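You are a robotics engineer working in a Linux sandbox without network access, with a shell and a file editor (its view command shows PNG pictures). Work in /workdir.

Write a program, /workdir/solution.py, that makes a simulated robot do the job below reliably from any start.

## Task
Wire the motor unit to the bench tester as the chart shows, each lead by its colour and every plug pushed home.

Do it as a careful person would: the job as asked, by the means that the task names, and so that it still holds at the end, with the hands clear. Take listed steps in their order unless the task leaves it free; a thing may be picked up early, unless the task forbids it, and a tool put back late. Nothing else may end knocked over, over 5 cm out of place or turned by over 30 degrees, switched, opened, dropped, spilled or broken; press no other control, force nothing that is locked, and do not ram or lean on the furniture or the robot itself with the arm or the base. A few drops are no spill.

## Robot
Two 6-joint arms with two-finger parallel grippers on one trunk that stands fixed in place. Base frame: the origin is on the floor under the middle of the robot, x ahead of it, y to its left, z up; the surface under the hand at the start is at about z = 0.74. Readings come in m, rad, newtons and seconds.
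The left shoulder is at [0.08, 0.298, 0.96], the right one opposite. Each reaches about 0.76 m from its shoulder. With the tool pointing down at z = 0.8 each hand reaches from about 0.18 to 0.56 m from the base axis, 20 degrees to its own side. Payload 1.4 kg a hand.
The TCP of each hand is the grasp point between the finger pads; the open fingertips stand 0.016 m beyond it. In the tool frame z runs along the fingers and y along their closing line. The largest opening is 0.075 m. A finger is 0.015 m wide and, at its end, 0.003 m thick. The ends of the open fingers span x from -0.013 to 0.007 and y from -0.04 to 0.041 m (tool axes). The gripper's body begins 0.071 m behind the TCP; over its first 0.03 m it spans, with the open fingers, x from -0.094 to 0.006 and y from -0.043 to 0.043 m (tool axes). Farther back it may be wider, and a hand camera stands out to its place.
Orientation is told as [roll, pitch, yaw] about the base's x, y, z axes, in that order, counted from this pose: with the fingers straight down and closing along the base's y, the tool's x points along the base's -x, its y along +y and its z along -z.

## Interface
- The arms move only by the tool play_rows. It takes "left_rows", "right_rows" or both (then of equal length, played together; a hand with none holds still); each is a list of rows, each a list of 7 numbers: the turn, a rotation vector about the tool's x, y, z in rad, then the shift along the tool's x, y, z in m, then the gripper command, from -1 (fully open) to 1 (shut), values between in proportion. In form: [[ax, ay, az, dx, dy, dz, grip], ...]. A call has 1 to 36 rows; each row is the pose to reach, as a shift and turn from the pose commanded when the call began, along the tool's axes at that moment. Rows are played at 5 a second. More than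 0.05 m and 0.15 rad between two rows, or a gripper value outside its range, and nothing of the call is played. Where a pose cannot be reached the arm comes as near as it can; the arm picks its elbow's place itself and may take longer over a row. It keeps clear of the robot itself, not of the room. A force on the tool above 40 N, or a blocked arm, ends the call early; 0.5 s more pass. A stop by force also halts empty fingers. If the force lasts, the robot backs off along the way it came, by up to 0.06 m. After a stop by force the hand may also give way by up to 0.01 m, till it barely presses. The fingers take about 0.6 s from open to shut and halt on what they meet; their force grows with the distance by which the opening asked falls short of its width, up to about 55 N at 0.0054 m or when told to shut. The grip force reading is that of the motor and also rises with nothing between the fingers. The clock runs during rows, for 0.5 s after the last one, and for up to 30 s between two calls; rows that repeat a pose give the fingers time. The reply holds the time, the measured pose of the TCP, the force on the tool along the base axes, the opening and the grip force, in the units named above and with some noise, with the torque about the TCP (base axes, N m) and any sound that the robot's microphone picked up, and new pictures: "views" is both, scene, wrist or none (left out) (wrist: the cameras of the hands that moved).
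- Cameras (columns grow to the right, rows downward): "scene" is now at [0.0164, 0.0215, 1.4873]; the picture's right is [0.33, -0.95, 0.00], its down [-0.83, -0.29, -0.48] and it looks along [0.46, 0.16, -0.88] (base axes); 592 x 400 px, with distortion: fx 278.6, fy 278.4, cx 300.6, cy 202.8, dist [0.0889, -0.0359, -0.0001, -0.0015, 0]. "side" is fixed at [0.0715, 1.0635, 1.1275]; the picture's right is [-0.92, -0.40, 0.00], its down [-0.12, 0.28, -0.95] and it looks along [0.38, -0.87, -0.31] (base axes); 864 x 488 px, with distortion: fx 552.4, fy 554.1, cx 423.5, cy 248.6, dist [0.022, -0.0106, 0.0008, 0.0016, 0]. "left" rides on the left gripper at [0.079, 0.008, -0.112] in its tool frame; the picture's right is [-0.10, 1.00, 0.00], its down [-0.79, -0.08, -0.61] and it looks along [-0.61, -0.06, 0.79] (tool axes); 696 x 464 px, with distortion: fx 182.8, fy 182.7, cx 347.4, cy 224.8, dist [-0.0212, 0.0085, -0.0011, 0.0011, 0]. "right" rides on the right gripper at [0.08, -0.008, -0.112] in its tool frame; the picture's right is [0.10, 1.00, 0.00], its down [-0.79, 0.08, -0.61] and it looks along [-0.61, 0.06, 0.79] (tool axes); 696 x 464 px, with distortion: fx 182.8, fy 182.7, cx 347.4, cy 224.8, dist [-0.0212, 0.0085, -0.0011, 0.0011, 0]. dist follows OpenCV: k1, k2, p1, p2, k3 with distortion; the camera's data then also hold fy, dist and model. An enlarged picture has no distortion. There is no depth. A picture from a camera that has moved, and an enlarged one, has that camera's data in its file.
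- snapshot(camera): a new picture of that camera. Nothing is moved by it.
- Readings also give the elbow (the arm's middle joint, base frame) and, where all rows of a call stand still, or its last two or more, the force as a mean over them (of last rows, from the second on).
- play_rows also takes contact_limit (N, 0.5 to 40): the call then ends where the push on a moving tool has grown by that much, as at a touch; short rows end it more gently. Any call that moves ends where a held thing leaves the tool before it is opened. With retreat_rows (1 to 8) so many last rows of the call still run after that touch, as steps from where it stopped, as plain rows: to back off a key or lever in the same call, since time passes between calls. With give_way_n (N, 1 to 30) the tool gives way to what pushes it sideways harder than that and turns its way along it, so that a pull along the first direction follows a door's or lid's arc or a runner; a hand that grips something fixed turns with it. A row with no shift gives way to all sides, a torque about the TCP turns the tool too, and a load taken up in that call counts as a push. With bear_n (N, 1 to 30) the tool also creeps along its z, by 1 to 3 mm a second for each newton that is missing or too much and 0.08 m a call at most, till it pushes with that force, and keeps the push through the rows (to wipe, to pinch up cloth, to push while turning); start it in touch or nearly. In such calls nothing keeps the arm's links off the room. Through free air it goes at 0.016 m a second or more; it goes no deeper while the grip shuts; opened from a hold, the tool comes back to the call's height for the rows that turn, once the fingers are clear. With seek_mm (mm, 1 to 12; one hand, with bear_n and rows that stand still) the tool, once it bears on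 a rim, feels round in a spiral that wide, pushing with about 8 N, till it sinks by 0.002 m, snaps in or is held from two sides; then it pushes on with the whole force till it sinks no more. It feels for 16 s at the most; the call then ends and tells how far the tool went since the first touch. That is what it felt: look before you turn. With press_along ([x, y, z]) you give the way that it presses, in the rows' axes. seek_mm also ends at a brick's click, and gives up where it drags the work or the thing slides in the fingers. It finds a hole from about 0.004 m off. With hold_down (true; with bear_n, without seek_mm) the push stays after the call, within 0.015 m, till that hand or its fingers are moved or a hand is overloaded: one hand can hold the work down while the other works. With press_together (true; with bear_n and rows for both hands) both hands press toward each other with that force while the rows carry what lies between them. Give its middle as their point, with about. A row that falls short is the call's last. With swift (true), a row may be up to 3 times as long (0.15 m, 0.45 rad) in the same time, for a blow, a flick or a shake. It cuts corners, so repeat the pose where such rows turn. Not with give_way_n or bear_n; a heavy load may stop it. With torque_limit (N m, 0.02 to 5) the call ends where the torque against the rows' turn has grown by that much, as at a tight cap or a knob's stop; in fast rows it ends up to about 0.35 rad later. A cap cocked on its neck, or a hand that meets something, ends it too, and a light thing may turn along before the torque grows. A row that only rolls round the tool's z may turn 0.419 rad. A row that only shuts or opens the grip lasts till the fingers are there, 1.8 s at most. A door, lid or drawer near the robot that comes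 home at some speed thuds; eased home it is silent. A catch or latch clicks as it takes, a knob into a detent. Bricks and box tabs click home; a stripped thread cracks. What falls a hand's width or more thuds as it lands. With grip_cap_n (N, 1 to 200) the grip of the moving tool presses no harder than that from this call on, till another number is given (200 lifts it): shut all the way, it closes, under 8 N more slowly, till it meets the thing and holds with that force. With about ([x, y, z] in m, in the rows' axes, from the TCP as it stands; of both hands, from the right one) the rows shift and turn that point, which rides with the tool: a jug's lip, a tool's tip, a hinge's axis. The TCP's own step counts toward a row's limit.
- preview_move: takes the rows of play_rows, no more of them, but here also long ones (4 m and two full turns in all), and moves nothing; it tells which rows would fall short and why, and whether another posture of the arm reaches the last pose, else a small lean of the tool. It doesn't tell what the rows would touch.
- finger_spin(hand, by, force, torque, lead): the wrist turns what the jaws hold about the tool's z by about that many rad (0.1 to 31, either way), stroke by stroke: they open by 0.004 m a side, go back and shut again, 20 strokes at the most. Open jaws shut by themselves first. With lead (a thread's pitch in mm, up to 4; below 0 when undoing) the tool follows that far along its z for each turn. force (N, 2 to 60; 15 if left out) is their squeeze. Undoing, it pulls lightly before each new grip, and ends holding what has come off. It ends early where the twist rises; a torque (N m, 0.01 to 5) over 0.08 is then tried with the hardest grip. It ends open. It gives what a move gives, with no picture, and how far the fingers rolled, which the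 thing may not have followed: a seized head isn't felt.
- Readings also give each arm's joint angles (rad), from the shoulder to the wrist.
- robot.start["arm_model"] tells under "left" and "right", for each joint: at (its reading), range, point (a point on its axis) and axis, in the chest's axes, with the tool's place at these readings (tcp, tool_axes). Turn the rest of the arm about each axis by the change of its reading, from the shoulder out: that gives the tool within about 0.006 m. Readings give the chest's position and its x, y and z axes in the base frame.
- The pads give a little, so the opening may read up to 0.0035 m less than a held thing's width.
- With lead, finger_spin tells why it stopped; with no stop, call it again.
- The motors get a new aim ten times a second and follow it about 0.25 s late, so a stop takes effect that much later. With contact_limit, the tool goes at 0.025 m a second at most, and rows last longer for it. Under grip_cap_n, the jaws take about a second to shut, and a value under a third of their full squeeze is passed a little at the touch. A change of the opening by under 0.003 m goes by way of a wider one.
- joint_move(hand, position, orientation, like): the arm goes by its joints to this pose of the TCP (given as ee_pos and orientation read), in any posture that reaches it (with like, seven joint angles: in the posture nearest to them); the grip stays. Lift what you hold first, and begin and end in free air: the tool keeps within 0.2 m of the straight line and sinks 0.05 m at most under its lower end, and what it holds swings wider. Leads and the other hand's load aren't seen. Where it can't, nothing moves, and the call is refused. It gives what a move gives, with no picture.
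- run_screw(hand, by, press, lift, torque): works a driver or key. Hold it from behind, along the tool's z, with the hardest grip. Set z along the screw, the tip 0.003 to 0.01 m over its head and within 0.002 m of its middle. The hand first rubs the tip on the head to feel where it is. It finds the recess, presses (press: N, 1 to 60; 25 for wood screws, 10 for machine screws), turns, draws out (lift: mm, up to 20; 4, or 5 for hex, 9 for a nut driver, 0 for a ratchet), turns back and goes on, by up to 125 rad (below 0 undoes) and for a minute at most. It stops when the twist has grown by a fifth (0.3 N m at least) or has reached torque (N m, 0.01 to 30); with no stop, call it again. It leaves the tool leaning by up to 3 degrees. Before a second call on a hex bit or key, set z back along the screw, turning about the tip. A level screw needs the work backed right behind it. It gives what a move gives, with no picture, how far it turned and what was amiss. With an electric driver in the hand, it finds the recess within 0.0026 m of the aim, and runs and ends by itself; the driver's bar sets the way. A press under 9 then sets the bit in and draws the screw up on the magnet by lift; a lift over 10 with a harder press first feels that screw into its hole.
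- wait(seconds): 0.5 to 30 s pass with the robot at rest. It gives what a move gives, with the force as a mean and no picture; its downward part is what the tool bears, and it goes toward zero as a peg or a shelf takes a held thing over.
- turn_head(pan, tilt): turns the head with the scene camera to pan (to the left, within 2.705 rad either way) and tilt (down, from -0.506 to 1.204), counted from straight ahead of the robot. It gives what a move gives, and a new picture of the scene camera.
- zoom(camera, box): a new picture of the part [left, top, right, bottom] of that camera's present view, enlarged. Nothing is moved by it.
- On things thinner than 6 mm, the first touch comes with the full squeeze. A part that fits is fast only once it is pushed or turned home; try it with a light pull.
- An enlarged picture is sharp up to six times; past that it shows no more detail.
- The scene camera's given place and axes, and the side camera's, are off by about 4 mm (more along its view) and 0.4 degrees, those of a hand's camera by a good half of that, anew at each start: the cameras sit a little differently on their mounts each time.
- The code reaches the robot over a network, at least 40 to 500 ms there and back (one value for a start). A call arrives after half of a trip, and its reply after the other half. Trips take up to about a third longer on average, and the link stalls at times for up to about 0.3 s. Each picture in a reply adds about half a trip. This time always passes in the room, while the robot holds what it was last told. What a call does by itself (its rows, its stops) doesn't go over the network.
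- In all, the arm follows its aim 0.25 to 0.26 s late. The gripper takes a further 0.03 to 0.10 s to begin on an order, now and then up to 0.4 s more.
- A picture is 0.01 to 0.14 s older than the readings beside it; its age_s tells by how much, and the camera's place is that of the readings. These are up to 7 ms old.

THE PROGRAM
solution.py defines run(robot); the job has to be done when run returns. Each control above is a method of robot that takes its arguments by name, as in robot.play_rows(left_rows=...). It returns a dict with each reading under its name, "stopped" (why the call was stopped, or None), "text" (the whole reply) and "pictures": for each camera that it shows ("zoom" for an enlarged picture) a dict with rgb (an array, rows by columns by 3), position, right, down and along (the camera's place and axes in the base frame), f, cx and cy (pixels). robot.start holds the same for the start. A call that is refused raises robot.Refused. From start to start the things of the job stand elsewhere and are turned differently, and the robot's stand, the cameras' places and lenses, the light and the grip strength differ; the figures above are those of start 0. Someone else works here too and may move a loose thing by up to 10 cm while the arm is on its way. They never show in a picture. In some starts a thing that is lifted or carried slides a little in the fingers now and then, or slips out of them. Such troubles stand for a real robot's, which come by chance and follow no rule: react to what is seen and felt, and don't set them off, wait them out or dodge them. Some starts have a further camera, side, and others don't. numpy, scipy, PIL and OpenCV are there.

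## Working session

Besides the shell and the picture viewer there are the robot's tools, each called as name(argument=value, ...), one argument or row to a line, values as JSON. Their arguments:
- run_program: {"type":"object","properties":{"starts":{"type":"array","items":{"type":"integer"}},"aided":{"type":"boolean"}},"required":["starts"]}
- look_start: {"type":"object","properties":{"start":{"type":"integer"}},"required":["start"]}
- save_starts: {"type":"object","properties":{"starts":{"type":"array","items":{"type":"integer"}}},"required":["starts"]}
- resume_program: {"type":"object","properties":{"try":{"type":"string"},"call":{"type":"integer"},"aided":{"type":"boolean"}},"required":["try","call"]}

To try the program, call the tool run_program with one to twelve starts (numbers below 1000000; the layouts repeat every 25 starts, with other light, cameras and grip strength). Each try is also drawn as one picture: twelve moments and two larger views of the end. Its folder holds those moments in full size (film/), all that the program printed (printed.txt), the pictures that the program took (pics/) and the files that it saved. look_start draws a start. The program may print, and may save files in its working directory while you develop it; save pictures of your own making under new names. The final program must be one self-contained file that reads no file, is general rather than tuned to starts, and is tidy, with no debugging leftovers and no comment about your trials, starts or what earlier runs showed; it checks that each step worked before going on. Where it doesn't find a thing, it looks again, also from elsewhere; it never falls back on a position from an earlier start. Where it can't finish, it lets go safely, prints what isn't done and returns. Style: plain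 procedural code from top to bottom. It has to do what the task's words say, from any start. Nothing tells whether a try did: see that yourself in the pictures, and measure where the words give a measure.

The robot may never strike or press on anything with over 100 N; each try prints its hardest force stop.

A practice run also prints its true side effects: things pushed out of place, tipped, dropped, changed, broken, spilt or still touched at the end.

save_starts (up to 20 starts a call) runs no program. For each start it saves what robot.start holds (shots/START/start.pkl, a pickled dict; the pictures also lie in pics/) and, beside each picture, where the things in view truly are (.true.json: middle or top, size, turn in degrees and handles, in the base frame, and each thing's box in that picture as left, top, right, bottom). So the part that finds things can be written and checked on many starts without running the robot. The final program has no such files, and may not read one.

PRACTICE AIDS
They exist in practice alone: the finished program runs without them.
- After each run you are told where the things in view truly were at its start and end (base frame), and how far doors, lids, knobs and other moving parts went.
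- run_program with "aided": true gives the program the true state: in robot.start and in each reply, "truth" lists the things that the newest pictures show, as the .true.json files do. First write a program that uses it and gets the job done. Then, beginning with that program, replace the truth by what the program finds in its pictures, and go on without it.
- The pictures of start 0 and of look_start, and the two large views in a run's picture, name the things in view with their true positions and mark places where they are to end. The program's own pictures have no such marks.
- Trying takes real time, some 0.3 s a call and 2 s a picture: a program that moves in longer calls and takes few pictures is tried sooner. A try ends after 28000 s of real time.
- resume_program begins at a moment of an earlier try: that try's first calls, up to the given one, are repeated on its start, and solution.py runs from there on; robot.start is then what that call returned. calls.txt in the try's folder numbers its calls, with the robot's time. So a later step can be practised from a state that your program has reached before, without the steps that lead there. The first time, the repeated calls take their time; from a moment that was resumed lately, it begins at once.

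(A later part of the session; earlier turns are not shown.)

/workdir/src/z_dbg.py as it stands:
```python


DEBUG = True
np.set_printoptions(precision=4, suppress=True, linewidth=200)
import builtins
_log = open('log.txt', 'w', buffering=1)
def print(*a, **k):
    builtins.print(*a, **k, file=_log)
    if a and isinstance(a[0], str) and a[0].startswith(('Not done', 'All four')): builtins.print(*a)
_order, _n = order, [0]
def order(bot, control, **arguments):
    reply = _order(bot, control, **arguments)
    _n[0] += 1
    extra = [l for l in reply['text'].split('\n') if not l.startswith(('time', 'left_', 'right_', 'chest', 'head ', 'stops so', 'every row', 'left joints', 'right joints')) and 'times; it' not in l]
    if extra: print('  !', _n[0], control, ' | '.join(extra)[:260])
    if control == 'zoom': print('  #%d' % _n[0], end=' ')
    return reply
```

run_program(
  starts=[101,102,117,121],
)

```text
start 101: the program ran to its end; ended at 318 s after 205 calls; force stops 1, the hardest at 40 N; side effects: none; picture: runs/013_start101/film.png
truly, at the start (base frame, m): red lead middle [0.404, 0.12, 0.743]; red plug middle [0.433, 0.493, 0.747], turned -28.0 degrees; red plug middle [0.433, -0.253, 0.747], turned -152.0 degrees; blue lead middle [0.336, 0.192, 0.743]; blue plug middle [0.416, 0.558, 0.747], turned -34.0 degrees; blue plug middle [0.307, -0.181, 0.747], turned -160.0 degrees; yellow lead middle [0.445, 0.054, 0.743]; yellow plug middle [0.45, 0.428, 0.747], turned -24.0 degrees; yellow plug middle [0.498, -0.317, 0.747], turned -148.0 degrees; green lead middle [0.291, 0.054, 0.743]; green plug middle [0.334, 0.411, 0.747], turned -42.0 degrees; green plug middle [0.316, -0.315, 0.747], turned -155.0 degrees
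truly, at the end (base frame, m): red lead middle [0.391, 0.137, 0.753]; red plug middle [0.502, 0.432, 0.782], turned -89.0 degrees; red plug middle [0.502, -0.144, 0.782], turned -90.0 degrees; blue lead middle [0.333, 0.169, 0.754]; blue plug middle [0.502, 0.384, 0.782], turned -90.0 degrees; blue plug middle [0.502, -0.048, 0.782], turned -90.0 degrees; yellow lead middle [0.401, 0.073, 0.754]; yellow plug middle [0.501, 0.336, 0.782], turned -90.0 degrees; yellow plug middle [0.502, -0.192, 0.782], turned -90.0 degrees; green lead middle [0.331, 0.117, 0.753]; green plug middle [0.502, 0.288, 0.782], turned -90.0 degrees; green plug middle [0.502, -0.096, 0.782], turned -90.0 degrees; outlet guard middle [0.355, 0.72, 0.77], turned -90.0 degrees
All four leads are wired as the chart shows.

start 102: the program ran to its end; ended at 380 s after 250 calls; force stops 0; side effects: none; picture: runs/013_start102/film.png
truly, at the start (base frame, m): red lead middle [0.354, 0.17, 0.743]; red plug middle [0.383, 0.543, 0.747], turned -28.0 degrees; red plug middle [0.383, -0.203, 0.747], turned -152.0 degrees; blue lead middle [0.218, 0.189, 0.743]; blue plug middle [0.25, 0.563, 0.747], turned -28.0 degrees; blue plug middle [0.245, -0.184, 0.747], turned -152.0 degrees; yellow lead middle [0.4, 0.17, 0.743]; yellow plug middle [0.429, 0.543, 0.747], turned -28.0 degrees; yellow plug middle [0.429, -0.203, 0.747], turned -152.0 degrees; green lead middle [0.277, 0.155, 0.743]; green plug middle [0.306, 0.529, 0.747], turned -28.0 degrees; green plug middle [0.308, -0.218, 0.747], turned -152.0 degrees
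truly, at the end (base frame, m): red lead middle [0.344, 0.185, 0.753]; red plug middle [0.452, 0.482, 0.782], turned -90.0 degrees; red plug middle [0.452, -0.094, 0.782], turned -90.0 degrees; blue lead middle [0.226, 0.427, 0.584]; blue plug middle [0.451, 0.434, 0.782], turned -90.0 degrees; blue plug middle [0.18, 0.423, 0.232], turned 92.0 degrees; yellow lead middle [0.357, 0.132, 0.753]; yellow plug middle [0.452, 0.386, 0.782], turned -90.0 degrees; yellow plug middle [0.452, -0.142, 0.782], turned -91.0 degrees; green lead middle [0.274, 0.149, 0.753]; green plug middle [0.45, 0.339, 0.782], turned -92.0 degrees; green plug middle [0.452, -0.046, 0.782], turned -91.0 degrees; outlet guard middle [0.305, 0.77, 0.77], turned -90.0 degrees; new impeller middle [0.43, 0.74, 0.752], turned -80.0 degrees
Not done: the blue plug is not home in socket 1 from the left of the tester

start 117: the program ran to its end; ended at 406 s after 254 calls; force stops 2, the hardest at 40 N; side effects: none; picture: runs/013_start117/film.png
truly, at the start (base frame, m): red lead middle [0.465, 0.018, 0.743]; red plug middle [0.543, 0.351, 0.748], turned -68.0 degrees; red plug middle [0.48, -0.359, 0.747], turned -166.0 degrees; blue lead middle [0.346, 0.009, 0.743]; blue plug middle [0.365, 0.383, 0.747], turned -26.0 degrees; blue plug middle [0.386, -0.364, 0.747], turned -150.0 degrees; yellow lead middle [0.506, 0.002, 0.743]; yellow plug middle [0.53, 0.376, 0.747], turned -27.0 degrees; yellow plug middle [0.54, -0.371, 0.747], turned -151.0 degrees; green lead middle [0.43, 0.1, 0.743]; green plug middle [0.524, 0.461, 0.747], turned -25.0 degrees; green plug middle [0.415, -0.271, 0.747], turned -164.0 degrees
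truly, at the end (base frame, m): red lead middle [0.445, 0.03, 0.754]; red plug middle [0.552, 0.332, 0.782], turned -91.0 degrees; red plug middle [0.552, -0.244, 0.782], turned -89.0 degrees; blue lead middle [0.397, 0.034, 0.754]; blue plug middle [0.552, 0.284, 0.782], turned -91.0 degrees; blue plug middle [0.552, -0.149, 0.782], turned -89.0 degrees; yellow lead middle [0.483, -0.018, 0.752]; yellow plug middle [0.552, 0.236, 0.782], turned -90.0 degrees; yellow plug middle [0.552, -0.292, 0.782], turned -90.0 degrees; green lead middle [0.435, 0.013, 0.759]; green plug middle [0.552, 0.188, 0.782], turned -90.0 degrees; green plug middle [0.552, -0.196, 0.782], turned 91.0 degrees; outlet guard middle [0.405, 0.62, 0.77], turned -90.0 degrees
All four leads are wired as the chart shows.

start 121: the program ran to its end; ended at 311 s after 208 calls; force stops 0; side effects: none; picture: runs/013_start121/film.png
truly, at the start (base frame, m): red lead middle [0.391, 0.287, 0.743]; red plug middle [0.479, 0.648, 0.747], turned -36.0 degrees; red plug middle [0.353, -0.081, 0.747], turned -161.0 degrees; blue lead middle [0.246, 0.169, 0.743]; blue plug middle [0.273, 0.543, 0.747], turned -28.0 degrees; blue plug middle [0.277, -0.204, 0.747], turned -152.0 degrees; yellow lead middle [0.402, 0.152, 0.743]; yellow plug middle [0.397, 0.525, 0.747], turned -23.0 degrees; yellow plug middle [0.457, -0.216, 0.747], turned -147.0 degrees; green lead middle [0.317, 0.205, 0.743]; green plug middle [0.33, 0.579, 0.747], turned -26.0 degrees; green plug middle [0.363, -0.166, 0.747], turned -150.0 degrees
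truly, at the end (base frame, m): red lead middle [0.332, 0.246, 0.753]; red plug middle [0.451, 0.532, 0.782], turned -90.0 degrees; red plug middle [0.452, -0.044, 0.782], turned -90.0 degrees; blue lead middle [0.288, 0.246, 0.755]; blue plug middle [0.452, 0.484, 0.782], turned -89.0 degrees; blue plug middle [0.452, 0.052, 0.782], turned -89.0 degrees; yellow lead middle [0.348, 0.172, 0.753]; yellow plug middle [0.452, 0.436, 0.782], turned -90.0 degrees; yellow plug middle [0.451, -0.092, 0.782], turned -90.0 degrees; green lead middle [0.281, 0.194, 0.754]; green plug middle [0.452, 0.388, 0.782], turned -90.0 degrees; green plug middle [0.452, 0.004, 0.782], turned -90.0 degrees; outlet guard middle [0.305, 0.82, 0.77], turned -90.0 degrees
All four leads are wired as the chart shows.
```

```bash
cd /workdir && python3 summ.py 013 && grep -n "===\|found\|stopped\|heard: [^s]" runs/013_start102/log.txt | cut -c1-170; ls runs/013_start102/film; grep -n -B6 -A3 "stopped" runs/013_start101/log.txt runs/013_start117/log.txt | cut -d/ -f3- | cut -c1-230
```

```text
013_start101 Mg0(10s w0.031 stopped*1 NOSNAP) Mg6 My4 Mb4 Mr5 Tg6 Tb3 Tr4 Ty4 | All four leads are wired as the chart shows.
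013_start102 Mg10(8s MISS room*6 NOSNAP fit0.54) My4(73s short by*3) Mb4(113s thud*2) Mr4(153s room*3) Tg5 Tr4 Ty10(290s MISS) | lue plug is not home in socket 1 from the left of the tester
013_start117 Mg4 Mb5(50s room*2) My4 Mr0(128s CLEAR stopped*1 short by*1 NOSNAP) Mr0(143s CLEAR short by*1 NOSNAP) Mr0(167s w0.0305 stopped*1 short by*3 NOSNAP) Tg5 Tb1(225s room*1 NOSNAP) Tb5 Tr4 Ty5(331s face23) Mr4(370s w0.0135) | All four leads are wired as the chart shows.
013_start121 Mg4 My4 Mb4 Mr4(111s short by*7) Tb0(145s CLEAR NOSNAP) Tb4 Tg3(205s short by*2) Tr4 Ty4 | All four leads are wired as the chart shows.
3:  #8   #9 found motor unit green [0.3014 0.5308 0.7474] 62.0 clutter 0.0
4:=== 8 s motor unit green try 1 [-0.    0.75  0.  ]
48:  #42 found motor unit yellow [0.4243 0.5455 0.7474] 62.0 clutter 0.0
49:=== 73 s motor unit yellow try 1 [-0.    0.75  0.  ]
68:  #64 found motor unit blue [0.2459 0.5649 0.7473] 62.0 clutter 0.0
72:=== 113 s motor unit blue try 1 [-0.42  0.75  0.  ]
77:  ! 76 play_rows heard: thud, thud
92:  #89 found motor unit red [0.3784 0.5455 0.7474] 62.0 clutter 0.0
93:=== 153 s motor unit red try 1 [-0.    0.75  0.  ]
115:  #111   #112   #113   #114   #115   #117   #118   #119   #120   #121   #123   #124   #125   #126   #127   #129 found tester green [ 0.3011 -0.2134  0.7473] -52.0 clu
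116:=== 205 s tester green try 1 [0.   0.75 0.  ]
138:  #153 found tester red [ 0.3752 -0.1917  0.7473] -68.0 clutter 0.0
139:=== 249 s tester red try 1 [0.   0.75 0.  ]
158:  #175 found tester yellow [ 0.4205 -0.1954  0.7474] -59.0 clutter 0.0
159:=== 290 s tester yellow try 1 [0.   0.75 0.  ]
00_0s.png
01_21s.png
02_48s.png
03_80s.png
04_106s.png
05_140s.png
06_179s.png
07_205s.png
08_257s.png
09_322s.png
10_365s.png
11_380s.png
log.txt-1-  #4   #5 motor unit [0.5113 0.3648 0.7902] -0.19802053192669822 0.45401055 228
log.txt-2-  #6   #7 tester [ 0.5126 -0.1143  0.7857] -0.21697319577189741 1.0522448 183
log.txt-3-  #8   #9 found motor unit green [0.3334 0.4205 0.7473] 48.0 clutter 0.0
log.txt-4-=== 10 s motor unit green try 1 [-0.    0.75  0.  ]
log.txt-5-  #12   hover [array([ 5.2, -9.2, -7.2])]
log.txt-6-  #14   grasp 0.02 [  5.9   3.2 -16.3] [49.3 -1.1] fit 0.82 F [-3.1, 1.2, 2.4]
log.txt:7:  ! 15 play_rows stopped in row 3 (left hand): the force on the tool passed its limit at 40 N (the readings are from after the stop); the commanded pose is now the measured one
log.txt-8-  width 0.031 0.2 [-0.4, -0.6, 1.5]
log.txt-9-  #19 found motor unit green [0.3333 0.4205 0.7473] 48.0 clutter 0.0
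log.txt-10-=== 24 s motor unit green try 2 [-0.    0.75  0.  ]
--
log.txt-69-    home heard: snap [-24.1, 2.2, 3.8]
log.txt-70-  #79 found motor unit red [0.5444 0.3661 0.7474] 37.0 clutter 0.0
log.txt-71-=== 128 s motor unit red try 1 None
log.txt-72-  ! 80 preview_move left hand would fall short: row 1, 2, 3 (row 1: joint 6 at its end (1 is at the shoulder); short by 0.235 m and 1.152 rad; no clear posture reaches the last pose from here)
log.txt-73-  #83   hover [array([ -5.7,  10.8, -12.9])]
log.txt-74-  #85   grasp 0.02 [  4.6  -6.1 -18.3] [36.8 -2.1] fit 0.87 F [-0.4, -0.1, 1.8]
log.txt:75:  ! 86 play_rows stopped in row 3 (left hand): the force on the tool passed its limit at 40 N (the readings are from after the stop); the commanded pose is now the measured one
log.txt-76-  #88 found motor unit red [0.5442 0.3661 0.7474] 37.0 clutter 0.0
log.txt-77-=== 143 s motor unit red try 2 None
log.txt-78-  ! 89 preview_move left hand would fall short: row 1, 2, 3 (row 1: joint 6 at its end (1 is at the shoulder); short by 0.234 m and 1.152 rad; no clear posture reaches the last pose from here)
--
log.txt-80-  #94   grasp 0.02 [  2.7  -6.4 -18.2] [36.8 -2.1] fit 0.87 F [-1.2, -1.0, 2.5]
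log.txt-81-  #96   grasp 0.0 [ 1.2 -4.6 -1.4] [36.7 -2.2] fit 0.86 F [-9.8, -2.3, 10.8]
log.txt-82-  #104 found motor unit red [0.4891 0.362  0.7474] 36.0 clutter 0.0
log.txt-83-=== 167 s motor unit red try 3 [-0.    0.75  0.  ]
log.txt-84-  #107   hover [array([ -5. ,  10.4, -12.4])]
log.txt-85-  #109   grasp 0.02 [  3.6  -6.2 -18.9] [35.4 -2.2] fit 0.84 F [-1.3, -0.1, 2.1]
log.txt:86:  ! 110 play_rows stopped in row 3 (left hand): the force on the tool passed its limit at 40 N (the readings are from after the stop); the commanded pose is now the measured one
log.txt-87-  width 0.0305 0.1 [-1.4, 0.5, 0.4]
log.txt-88-  #114 found tester blue [ 0.3826 -0.3798  0.7474] -63.0 clutter 0.025
log.txt-89-  #115 found tester green [ 0.3866 -0.3398  0.7473] -114.0 clutter 0.018
```

View /workdir/runs/013_start102/film.png

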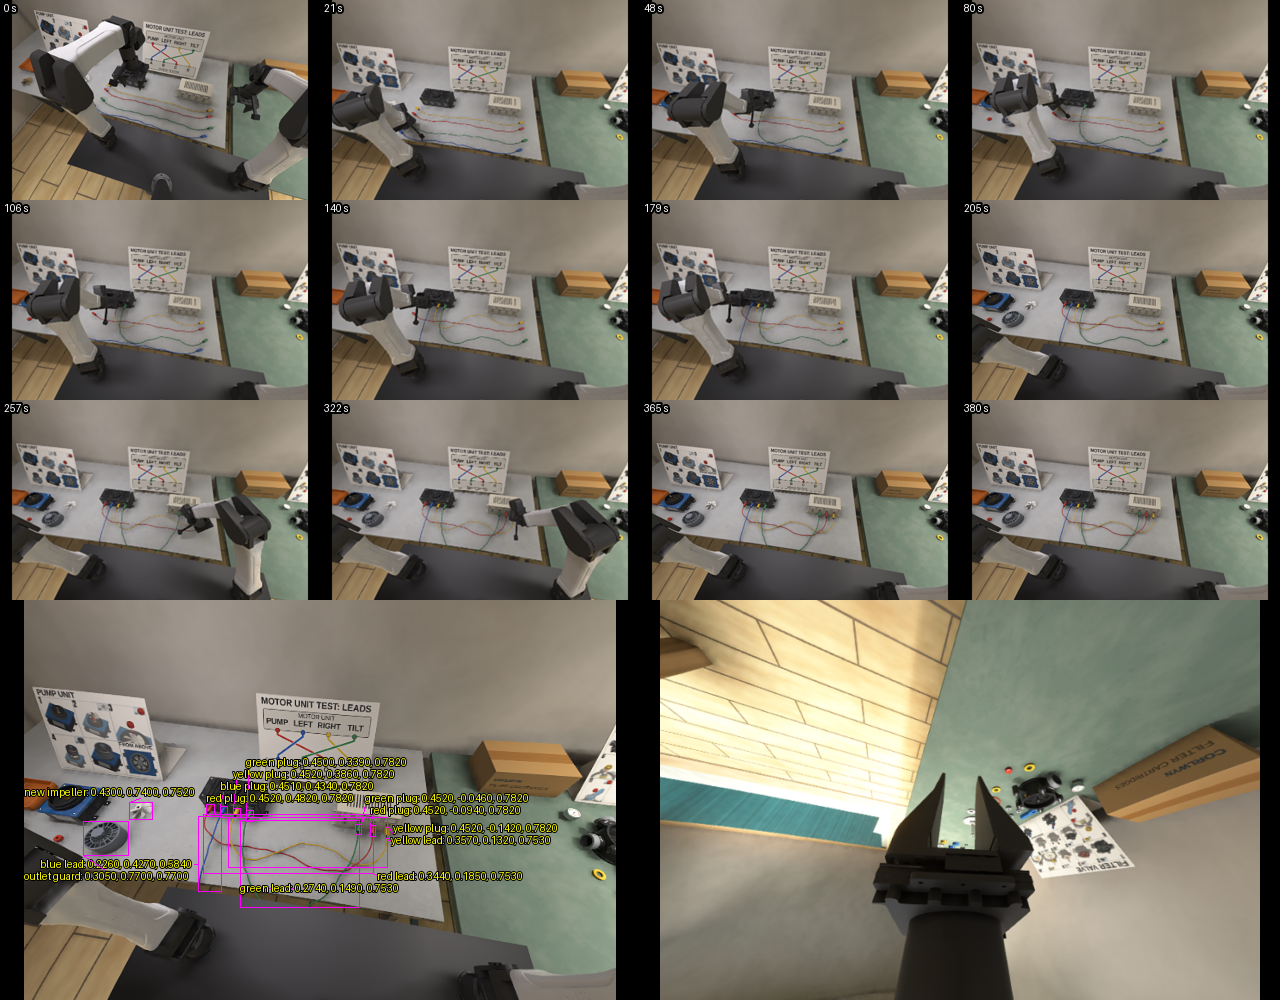

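```bash
cd /workdir && cat build.sh && wc -l src/*.py && cat src/a_head.py src/b_plug.py src/c_face.py
```

```text
#!/bin/bash
cd /workdir
if [ "$1" = final ]; then cat src/[a-f]_*.py | grep -v 'if DEBUG' > solution.py
else cat src/[a-f]_*.py src/z_dbg.py "$@" > solution.py; fi
python3 -c "import ast;ast.parse(open('solution.py').read())" && wc -l solution.py
  175 src/a_head.py
  128 src/b_plug.py
  143 src/c_face.py
  134 src/d_move.py
   94 src/e_survey.py
  333 src/f_task.py
   17 src/z_dbg.py
 1024 total
"""Wire the motor unit to the bench tester as the chart shows.

The head camera reads the chart and finds the sockets and the plugs. Each plug is picked up by
its barrel, lined up with its socket in the hand camera and pushed in until it snaps home.
Lengths are in m, angles in rad, and places in the base frame unless told otherwise.
"""
import cv2
import numpy as np
from scipy.optimize import least_squares
from scipy.spatial.transform import Rotation

UP = np.array([0.0, 0.0, 1.0])
SIDE = {'left': 1, 'right': -1}
HUES = {'red': 0, 'yellow': 44, 'green': 138, 'blue': 222}
HUE_LIMITS = {'red': (16, 0.45), 'yellow': (14, 0.54), 'green': (35, 0.34), 'blue': (25, 0.42)}

# A plug: outlines as (place along the axis from the barrel's middle, radius); the pin leads.
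BARREL = [(0.014, 0.0069), (0.0134, 0.0075), (-0.0125, 0.0075), (-0.014, 0.0063)]
SLEEVE = [(-0.014, 0.0041), (-0.023, 0.0029)]
PLUG_RADIUS = 0.0075
PIN_TIP = 0.023
PIN_LENGTH = 0.009

# The bench and the two boxes. A face's frame has x into the box, y to the left and z up.
TABLE_Z = 0.74
SOCKET_Z = 0.782
SOCKET_PITCH = 0.048
SOCKET_Y = SOCKET_PITCH * np.array([1.5, 0.5, -0.5, -1.5])
RING_PROUD = 0.0004
BOX_HALF_WIDTH = 0.105
BOX_DEPTH = 0.11
BOX_HEIGHT = {'motor unit': 0.088, 'tester': 0.112}

# The picture kept of a face: its extent (y, y, z, z), pixel size and the half size of a patch.
FACE_SPAN = (-0.100, 0.100, -0.034, 0.040)
FACE_PIXEL = 0.0004
PATCH = 14

# The hand. It leans forward by TILT, so that a plug taken from the table lies level in it.
TILT = np.radians(43)
OPEN, EASED, SHUT = 0.18, 0.3, 1.0
FINGER_REACH = 0.016
HAND_EDGES = [[(0.006, 0.019, 0.016), (-0.006, 0.019, 0.016), (-0.058, 0.030, -0.0385), (-0.094, 0.036, -0.049),
               (-0.094, 0.043, -0.071), (-0.094, 0.043, -0.1), (0.006, 0.043, -0.1), (0.006, 0.043, -0.071),
               (0.006, 0.019, 0.016)],
              [(0.006, 0.03, -0.13), (0.065, 0.03, -0.095), (0.1, 0.03, -0.12)]]
HAND_POINTS = np.concatenate([np.linspace(a, b, 8) * [1, side, 1] for edge in HAND_EDGES
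                              for a, b in zip(edge, edge[1:]) for side in (-1, 1)])
JOINTS = [0, 1, 3, 4, 5, 6]
JOINT_STIFFNESS = np.array([250.0, 280.0, 250.0, 11.0, 11.0, 8.0])
HEAD_POSES = [(0.15, 0.95), (0.5, 0.9), (-0.25, 0.9), (0.15, 0.65)]


# ---------------------------------------------------------------- geometry

def unit(v):
    return v / np.linalg.norm(v, axis=-1, keepdims=True)


def turn(rotvec):
    return Rotation.from_rotvec(rotvec).as_matrix()


def turn_between(start, end):
    """The rotation vector, in base axes, that takes one set of axes to another."""
    return Rotation.from_matrix(end @ start.T).as_rotvec()


def direction(yaw, pitch=0.0):
    return np.array([np.cos(yaw) * np.cos(pitch), np.sin(yaw) * np.cos(pitch), np.sin(pitch)])


def heading(axis):
    return np.arctan2(axis[1], axis[0])


def frame_along(axis):
    left = unit(np.cross(UP, axis))
    return np.column_stack([axis, left, np.cross(axis, left)])


def tool_axes(roll, pitch, yaw):
    return Rotation.from_euler('xyz', [roll, pitch, yaw]).as_matrix() @ np.diag([-1.0, 1.0, -1.0])


def face_points(face, yz):
    origin, axes = face
    return origin + np.asarray(yz) @ axes[:, 1:].T


def socket_place(face, socket):
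    return face_points(face, [SOCKET_Y[socket], 0.0])


# ---------------------------------------------------------------- pictures

def project(pic, points):
    points = np.asarray(points) - pic['position']
    depth = np.maximum(points @ pic['along'], 1e-3)
    x, y = points @ pic['right'] / depth, points @ pic['down'] / depth
    return np.stack([pic['f'] * x + pic['cx'], pic.get('fy', pic['f']) * y + pic['cy']], -1)


def rays(pic, pixels):
    pixels = np.asarray(pixels, float)
    x = (pixels[..., :1] - pic['cx']) / pic['f']
    y = (pixels[..., 1:] - pic['cy']) / pic.get('fy', pic['f'])
    return unit(x * pic['right'] + y * pic['down'] + pic['along'])


def at_height(pic, pixels, z):
    ray = rays(pic, pixels)
    return pic['position'] + ray * (z - pic['position'][2]) / np.minimum(ray[..., 2:], -0.02)


def pixels_per_metre(pic, points):
    return pic['f'] / np.maximum((points - pic['position']) @ pic['along'], 0.02)


def sample(image, pixels):
    """The image's values at a table of pixel places."""
    return cv2.remap(image, np.ascontiguousarray(pixels, np.float32), None, cv2.INTER_LINEAR,
                     borderMode=cv2.BORDER_REPLICATE)


def blur(image, sigma):
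    return cv2.GaussianBlur(image.astype(np.float32), (0, 0), sigma)


def grey(pic):
    return pic['rgb'].astype(np.float32).mean(2)


def colour_mask(pic, colour, strictness=1.0):
    """Pixels of that colour, once the camera's cast is taken off by the picture's pale parts."""
    rgb = blur(pic['rgb'], 0.8) + 1
    some = rgb[::4, ::4].reshape(-1, 3)
    pale = np.vstack([some[(some.min(1) > 0.75 * some.max(1)) & (some.min(1) > 50)], np.ones(3)])
    white = np.median(pale / pale.mean(1, keepdims=True), 0).astype(np.float32)
    hue, saturation, value = cv2.split(cv2.cvtColor(rgb / white, cv2.COLOR_RGB2HSV))
    spread, least = HUE_LIMITS[colour]
    near = np.abs((hue - HUES[colour] + 180) % 360 - 180) < spread
    return (near & (saturation > strictness * least) & (value * saturation > 14)).astype(np.uint8)


def tint(pic, colour):
    """How far each pixel leans from grey toward the colour; a white sheen leaves it unchanged."""
    red, green, blue = cv2.split(blur(pic['rgb'], 0.7))
    lean = (red - (green + blue) / 2 + 0.866j * (green - blue)) * np.exp(-1j * np.radians(HUES[colour]))
    return np.maximum(lean.real - 0.7 * np.abs(lean.imag), 0).astype(np.float32)


def peak(scores):
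    """The place (column, row) of the highest score, between the pixels, and that score."""
    row, col = np.unravel_index(scores.argmax(), scores.shape)
    if not (0 < row < scores.shape[0] - 1 and 0 < col < scores.shape[1] - 1):
        return np.array([col, row], float), 0.0
    shift = [vertex(*scores[row, col - 1:col + 2]), vertex(*scores[row - 1:row + 2, col])]
    return np.array([col, row]) + shift, float(scores[row, col])


def vertex(before, middle, after):
    return np.clip((before - after) / (2 * np.minimum(before - 2 * middle + after, -1e-9)), -1, 1)


def rows_of_four(points, tolerance):
    """Index lists of four points in a line with even steps, to within that part of a step."""
    rows = []
    for first in range(len(points)):
        for last in range(len(points)):
            step = (points[last] - points[first]) / 3
            misses = np.linalg.norm(points[:, None] - points[first] - np.arange(4)[:, None] * step, axis=2)
            if misses.min(0).max() < tolerance * np.linalg.norm(step):
                rows.append(misses.argmin(0))
    return rows


# ---------------------------------------------------------------- seeing plugs

def outline(pic, centre, axis, profile):
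    """Sides (start, run, outward normal) of the outline of a round part in the picture."""
    angles = np.linspace(0, 2 * np.pi, 48, endpoint=False)
    circle = np.column_stack([np.cos(angles), np.sin(angles)]) @ frame_along(axis)[:, 1:].T
    pixels = project(pic, np.concatenate([centre + s * axis + r * circle for s, r in profile]))
    corners = pixels[cv2.convexHull(pixels.astype(np.float32), returnPoints=False)[:, 0]]
    runs = np.roll(corners, -1, 0) - corners
    keep = np.linalg.norm(runs, axis=1) > 1e-3
    return corners[keep], runs[keep], unit(runs[keep])[:, ::-1] * [1, -1]


def beyond(sides, pixels):
    """How far pixels lie outside an outline."""
    corners, _, normals = sides
    return (pixels @ normals.T - np.sum(normals * corners, 1)).max(1)


def along_outline(sides, count):
    corners, runs, normals = sides
    lengths = np.linalg.norm(runs, axis=1)
    starts = np.cumsum(lengths) - lengths
    places = (np.arange(count) + 0.5) / count * lengths.sum()
    k = np.searchsorted(starts, places) - 1
    return corners[k] + runs[k] * ((places - starts[k]) / lengths[k])[:, None], normals[k]


def colour_edges(tinted, pixels, normals, reach):
    """From each pixel, the nearby place along its normal where the colour ends."""
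    steps = np.arange(-reach - 3, reach + 3.01, 0.5)
    values = sample(tinted, pixels[:, None] + steps[:, None] * normals[:, None])
    fall = values[:, 5:-7] - values[:, 7:-5]
    ends = np.clip(1 - values[:, 12:] / (values[:, 1:-11] + 1) - 0.3, 0, 1)
    score = fall * ends
    best, rows = np.clip(score.argmax(1), 1, score.shape[1] - 2), np.arange(len(pixels))
    shift = steps[best + 6] + 0.5 * vertex(fall[rows, best - 1], fall[rows, best], fall[rows, best + 1])
    return (pixels + shift[:, None] * normals)[score[rows, best] > 1.2]


def fit_plug(pic, colour, centre, axis, doubt, held=False):
    """Fit the plug's shape to the picture, from a guess that is good to about `doubt`
    (along, across, up, yaw, pitch). Gives centre, axis and the part of the outline that fits."""
    tinted, frame = tint(pic, colour), frame_along(axis)
    radius = PLUG_RADIUS * pixels_per_metre(pic, centre)
    x, nudges = np.zeros(5), np.diag([2e-5] * 3 + [5e-4] * 2)

    def placed(x):
        return centre + frame @ x[:3], frame @ direction(x[3], x[4])

    def misses(x):
        return np.concatenate([beyond(outline(pic, *placed(x), BARREL), rim),
                               beyond(outline(pic, *placed(x), SLEEVE), collar)])

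    def residuals(x):
        miss = misses(x) / max(0.7, reach / 4)
        return np.concatenate([0.4 * np.sign(miss) * np.sqrt(np.log1p(miss ** 2)), x / doubt])

    def slopes(x):
        here = residuals(x)
        return np.column_stack([(residuals(x + nudge) - here) / nudge.sum() for nudge in nudges])

    for part in (0.6, 0.35, 0.15, 0.07):
        reach = max(2, round(part * radius))
        middle, forward = placed(x)
        pixels, normals = along_outline(outline(pic, middle, forward, BARREL), 120)
        if held:
            # The fingers hide the upper flanks.
            rear, above = project(pic, middle - 0.0125 * forward + [0 * UP, 0.001 * UP])
            clear = ((pixels - rear) @ (above - rear) < 0) | (normals @ unit(above - rear) > 0.7)
            pixels, normals = pixels[clear], normals[clear]
        rim, wanted = colour_edges(tinted, pixels, normals, reach), len(pixels)
        if len(rim) < 20:
            return centre, axis, 0.0
        pixels, normals = along_outline(outline(pic, middle, forward, SLEEVE), 40)
        on_barrel = beyond(outline(pic, middle, forward, BARREL), pixels) < -0.25 * radius
        collar = np.empty((0, 2))
        if on_barrel.any() and forward @ unit(middle - pic['position']) > 0.5:
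            collar = colour_edges(tinted, pixels[on_barrel], -normals[on_barrel], reach)
        x = least_squares(residuals, x, slopes, x_scale=nudges.sum(1), max_nfev=12).x
    fitting = np.abs(misses(x)[:len(rim)]) < max(0.8, 0.025 * radius)
    return *placed(x), fitting.sum() / wanted


def likeliest_axis(pic, coloured, centre):
    """The level axis that best explains a coloured blob as a barrel with its dark sleeve and
    its cable behind it, and a score for that."""
    frames = np.array([frame_along(direction(yaw)) for yaw in np.radians(np.arange(0, 360, 10))])
    body = [[s, t, 0] for s in (-0.011, 0.011) for t in (-0.005, 0.005)]
    flanks = [[s, t, 0] for s in (-0.008, 0.008) for t in (-0.013, 0.013)]
    sleeve = [[-s, 0, 0.001] for s in (0.017, 0.019, 0.021)]
    cable = [[-s, 0, 0] for s in (0.026, 0.029, 0.032)]

    def seen(image, spots):
        return sample(image, project(pic, centre + np.array(spots) @ frames.transpose(0, 2, 1))).mean(1)

    light = blur(pic['rgb'].max(2), 1.0)
    dark = np.clip(1 - seen(light, sleeve) / (seen(light, body) + 1), 0, 1)
    score = seen(coloured, body) - seen(coloured, flanks) + dark + 0.5 * seen(coloured, cable)
    return frames[score.argmax(), :, 0], score.max()


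def lying_plugs(pic, colour, doubt_up):
    """The plugs of that colour that lie on the table in the picture, as (centre, axis)."""
    height, width = pic['rgb'].shape[:2]
    pixels = np.stack(np.meshgrid(np.arange(width), np.arange(height)), -1)
    scale = pixels_per_metre(pic, at_height(pic, pixels, TABLE_Z + PLUG_RADIUS))
    plugs, blobs_taken = [], []
    for strictness in (0.7, 1.0, 0.45):
        mask = cv2.morphologyEx(colour_mask(pic, colour, strictness), cv2.MORPH_CLOSE, np.ones((3, 3)))
        thick = (cv2.distanceTransform(mask, cv2.DIST_L2, 5) > 0.0043 * scale) & (scale > 500)
        _, _, blobs, middles = cv2.connectedComponentsWithStats(thick.astype(np.uint8))
        for blob, middle in list(zip(blobs, middles))[1:30]:
            place = at_height(pic, middle, TABLE_Z + PLUG_RADIUS)
            size = 0.018 * pixels_per_metre(pic, place)
            if (blob[2:4].max() > 3 * size or min(*middle, *([width, height] - middle)) < size
                    or any(np.linalg.norm(middle - taken) < size for taken in blobs_taken)):
                continue
            axis, score = likeliest_axis(pic, blur(mask, 1.0), place)
            if score > 1.0:
                centre, axis, fit = fit_plug(pic, colour, place, axis, [0.01, 0.01, doubt_up, 0.4, 0.08])
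                if DEBUG > 1: print('   cand', colour, strictness, centre, np.degrees(heading(axis)).round(), 'fit', round(fit, 2), 'score', score)
                if fit > 0.52:
                    plugs.append((centre, axis))
                    blobs_taken.append(middle)
    return plugs


# ---------------------------------------------------------------- seeing the chart and the boxes

def read_chart(pic):
    """The colours of the chart's upper and lower row of dots, from left to right, or None."""
    dots, colours = [], []
    for colour in HUES:
        mask = np.pad(colour_mask(pic, colour)[2:-2, 2:-2], 2)
        depth = blur(cv2.distanceTransform(mask, cv2.DIST_L2, 5), 0.8)
        for _ in range(8):
            place, radius = peak(depth)
            if radius < 0.0035 * pic['f'] / 1.1:
                break
            cv2.circle(depth, tuple(int(v) for v in place.round()), int(3 * radius), 0, -1)
            dots.append(place)
            colours.append(colour)
    dots, rows = np.array(dots), []
    for row in rows_of_four(dots, 0.12):
        run = dots[row[3]] - dots[row[0]]
        if len({colours[k] for k in row}) == 4 and run[0] > max(2 * abs(run[1]), 0.08 * pic['f']):
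            rows.append(row)
    if len(rows) != 2:
        return None
    upper, lower = sorted(rows, key=lambda row: dots[row, 1].mean())
    return [colours[k] for k in upper], [colours[k] for k in lower]


def socket_rows(pic):
    """Each row of four sockets in a head picture, as four places from left to right."""
    light, size = grey(pic), 0.002 * pic['f']
    dip = blur(light, 2 * size) - blur(light, 0.6 * size)
    rows, cols = np.nonzero((dip == cv2.dilate(dip, np.ones((5, 5)))) & (dip > 2))
    if len(rows) < 4:
        return []
    places = at_height(pic, np.column_stack([cols, rows]), SOCKET_Z)
    angles = np.linspace(0, 2 * np.pi, 16, endpoint=False)
    circle = np.column_stack([0 * angles, np.cos(angles), np.sin(angles)])
    ring, hole = (sample(blur(light, 0.6), project(pic, places[:, None] + r * circle)) for r in (0.0062, 0.001))
    score = (ring.mean(1) - hole.mean(1)) / (ring.std(1) + 0.05 * ring.mean(1) + 1e-6)
    places = places[score > 3.2]
    found = []
    for row in rows_of_four(places, 0.05):
        step = (places[row[0]] - places[row[3]]) / 3
        if abs(np.linalg.norm(step) / SOCKET_PITCH - 1) < 0.1 and step[1] > 0.8 * SOCKET_PITCH:
            found.append(places[row])
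    return found


def face_grid(span, step):
    return np.stack(np.meshgrid(np.arange(span[1], span[0] - step / 2, -step),
                                np.arange(span[3], span[2] - step / 2, -step)), -1)


def face_view(pic, face, span, step):
    """A part of the face as it would look from straight ahead."""
    return sample(grey(pic), project(pic, face_points(face, face_grid(span, step))))


def face_of_sockets(pic, sockets):
    """The face on which four sockets lie; each hole is centred by its symmetry."""
    for _ in range(3):
        axes = frame_along(unit(np.cross(sockets[0] - sockets[3], UP)))
        centred = []
        for place in sockets:
            view = face_view(pic, (place, axes), (-0.011, 0.011, -0.011, 0.011), 2e-4)
            mirrored = view[::-1, ::-1][12:-12, 12:-12].copy()
            half = len(mirrored) // 2
            disc = cv2.circle(np.zeros_like(mirrored), (half, half), half, 1, -1)
            shift = peak(cv2.matchTemplate(view, mirrored, cv2.TM_CCOEFF_NORMED, mask=disc))[0] - 12
            centred.append(face_points((place, axes), -shift * 1e-4))
        sockets = at_height(pic, project(pic, centred), SOCKET_Z)
    scale = 3 * SOCKET_PITCH / np.linalg.norm(sockets[0] - sockets[3])
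    return pic['position'] + scale * (sockets.mean(0) - pic['position']), axes


def learn_box(pic, sockets):
    """Keep a box's face and its marked spots, so that a hand camera can find its place by them."""
    face = face_of_sockets(pic, sockets)
    view = face_view(pic, face, FACE_SPAN, FACE_PIXEL)
    image = np.log(blur(view, 1.0) + 8)
    marked = np.pad(cv2.cornerMinEigenVal(image, 2 * PATCH - 3, 3)[PATCH:-PATCH, PATCH:-PATCH], PATCH)
    spots, faintest = [], 0.03 * marked.max()
    while marked.max() > faintest:
        row, col = np.unravel_index(marked.argmax(), marked.shape)
        spots.append((col, row))
        cv2.circle(marked, (int(col), int(row)), 12, 0, -1)
    spots = np.array(spots)
    drawn = face_grid(FACE_SPAN, FACE_PIXEL)[spots[:, 1], spots[:, 0]]
    # The print lies a little behind the sockets' rings, which shifts it in a slanting view.
    slant = (face_points(face, drawn) - pic['position']) @ face[1]
    printed = np.hypot(np.abs(drawn[:, :1] - SOCKET_Y).min(1), drawn[:, 1]) > 0.015
    true = drawn + RING_PROUD * printed[:, None] * slant[:, 1:] / slant[:, :1]
    rings = np.median(sample(grey(pic), project(pic, [[socket_place(face, k) + 0.007 * UP for k in range(4)]])))
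    return {'face': face, 'image': image, 'spots': spots, 'drawn': drawn, 'true': true,
            'shade': np.median(view) / rings}


def spot_scores(pic, box, face, reach, stride=1):
    """For each spot of the box, how well it matches at each shift within reach."""
    span = np.array(FACE_SPAN) + reach * FACE_PIXEL * np.array([-1, 1, -1, 1])
    view = cv2.GaussianBlur(face_view(pic, face, span, FACE_PIXEL), (0, 0), 0.5, sigmaY=1.2)
    view, scores = np.log(blur(view, 1.0) + 8), []
    for col, row in box['spots'] - PATCH:
        wide, size = 2 * (PATCH + reach) + 1, 2 * PATCH + 1
        area = view[row:row + wide:stride, col:col + wide:stride].copy()
        patch = box['image'][row:row + size:stride, col:col + size:stride].copy()
        scores.append(cv2.matchTemplate(area, patch, cv2.TM_CCOEFF_NORMED))
    return scores


def see_face(pic, box, guess):
    """Where the box's face is according to this hand picture, or None if it isn't recognised."""
    eye = pic['position']
    votes = sum(cv2.dilate(np.clip(scores - 0.6, 0, 1) ** 2, np.ones((7, 7)))
                for scores in spot_scores(pic, box, guess, 100, 2))
    face = face_points(guess, (100 - 2 * peak(blur(votes, 2))[0]) * FACE_PIXEL), guess[1]

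    def moved(x):
        return eye + turn(x[3:]) @ (face[0] - eye) + x[:3], turn(x[3:]) @ face[1]

    def misses(x):
        origin, axes = moved(x)
        hits = eye + sights * ((origin - eye) @ axes[:, 0] / (sights @ axes[:, 0]))[:, None]
        return (hits - origin) @ axes[:, 1:] - box['true'][matched]

    def residuals(x):
        miss, (origin, axes) = misses(x) / softness, moved(x)
        size = np.linalg.norm(miss, axis=1, keepdims=True) + 1e-9
        return np.concatenate([(miss * np.sqrt(np.log1p(size ** 2)) / size).ravel(),
                               turn_between(guess[1], axes) / 0.1, (origin - guess[0]) / 0.03])

    for reach, softness in ((24, 2e-3), (14, 1e-3), (8, 4e-4), (4, 2e-4), (3, 2e-4)):
        shifts, scores = map(np.array, zip(*map(peak, spot_scores(pic, box, face, reach))))
        matched = scores > 0.82
        if matched.sum() < 12:
            return None
        sights = unit(face_points(face, (box['drawn'] - (shifts - reach) * FACE_PIXEL)[matched]) - eye)
        x = least_squares(residuals, np.zeros(6), x_scale=[1e-3] * 3 + [1e-2] * 3, max_nfev=30).x
        agreeing = np.sum(np.linalg.norm(misses(x), axis=1) < 4e-4)
        face = moved(x)
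    if DEBUG: print('      face', agreeing, 'of', matched.sum(), len(matched))
    return face if agreeing >= 20 else None
```

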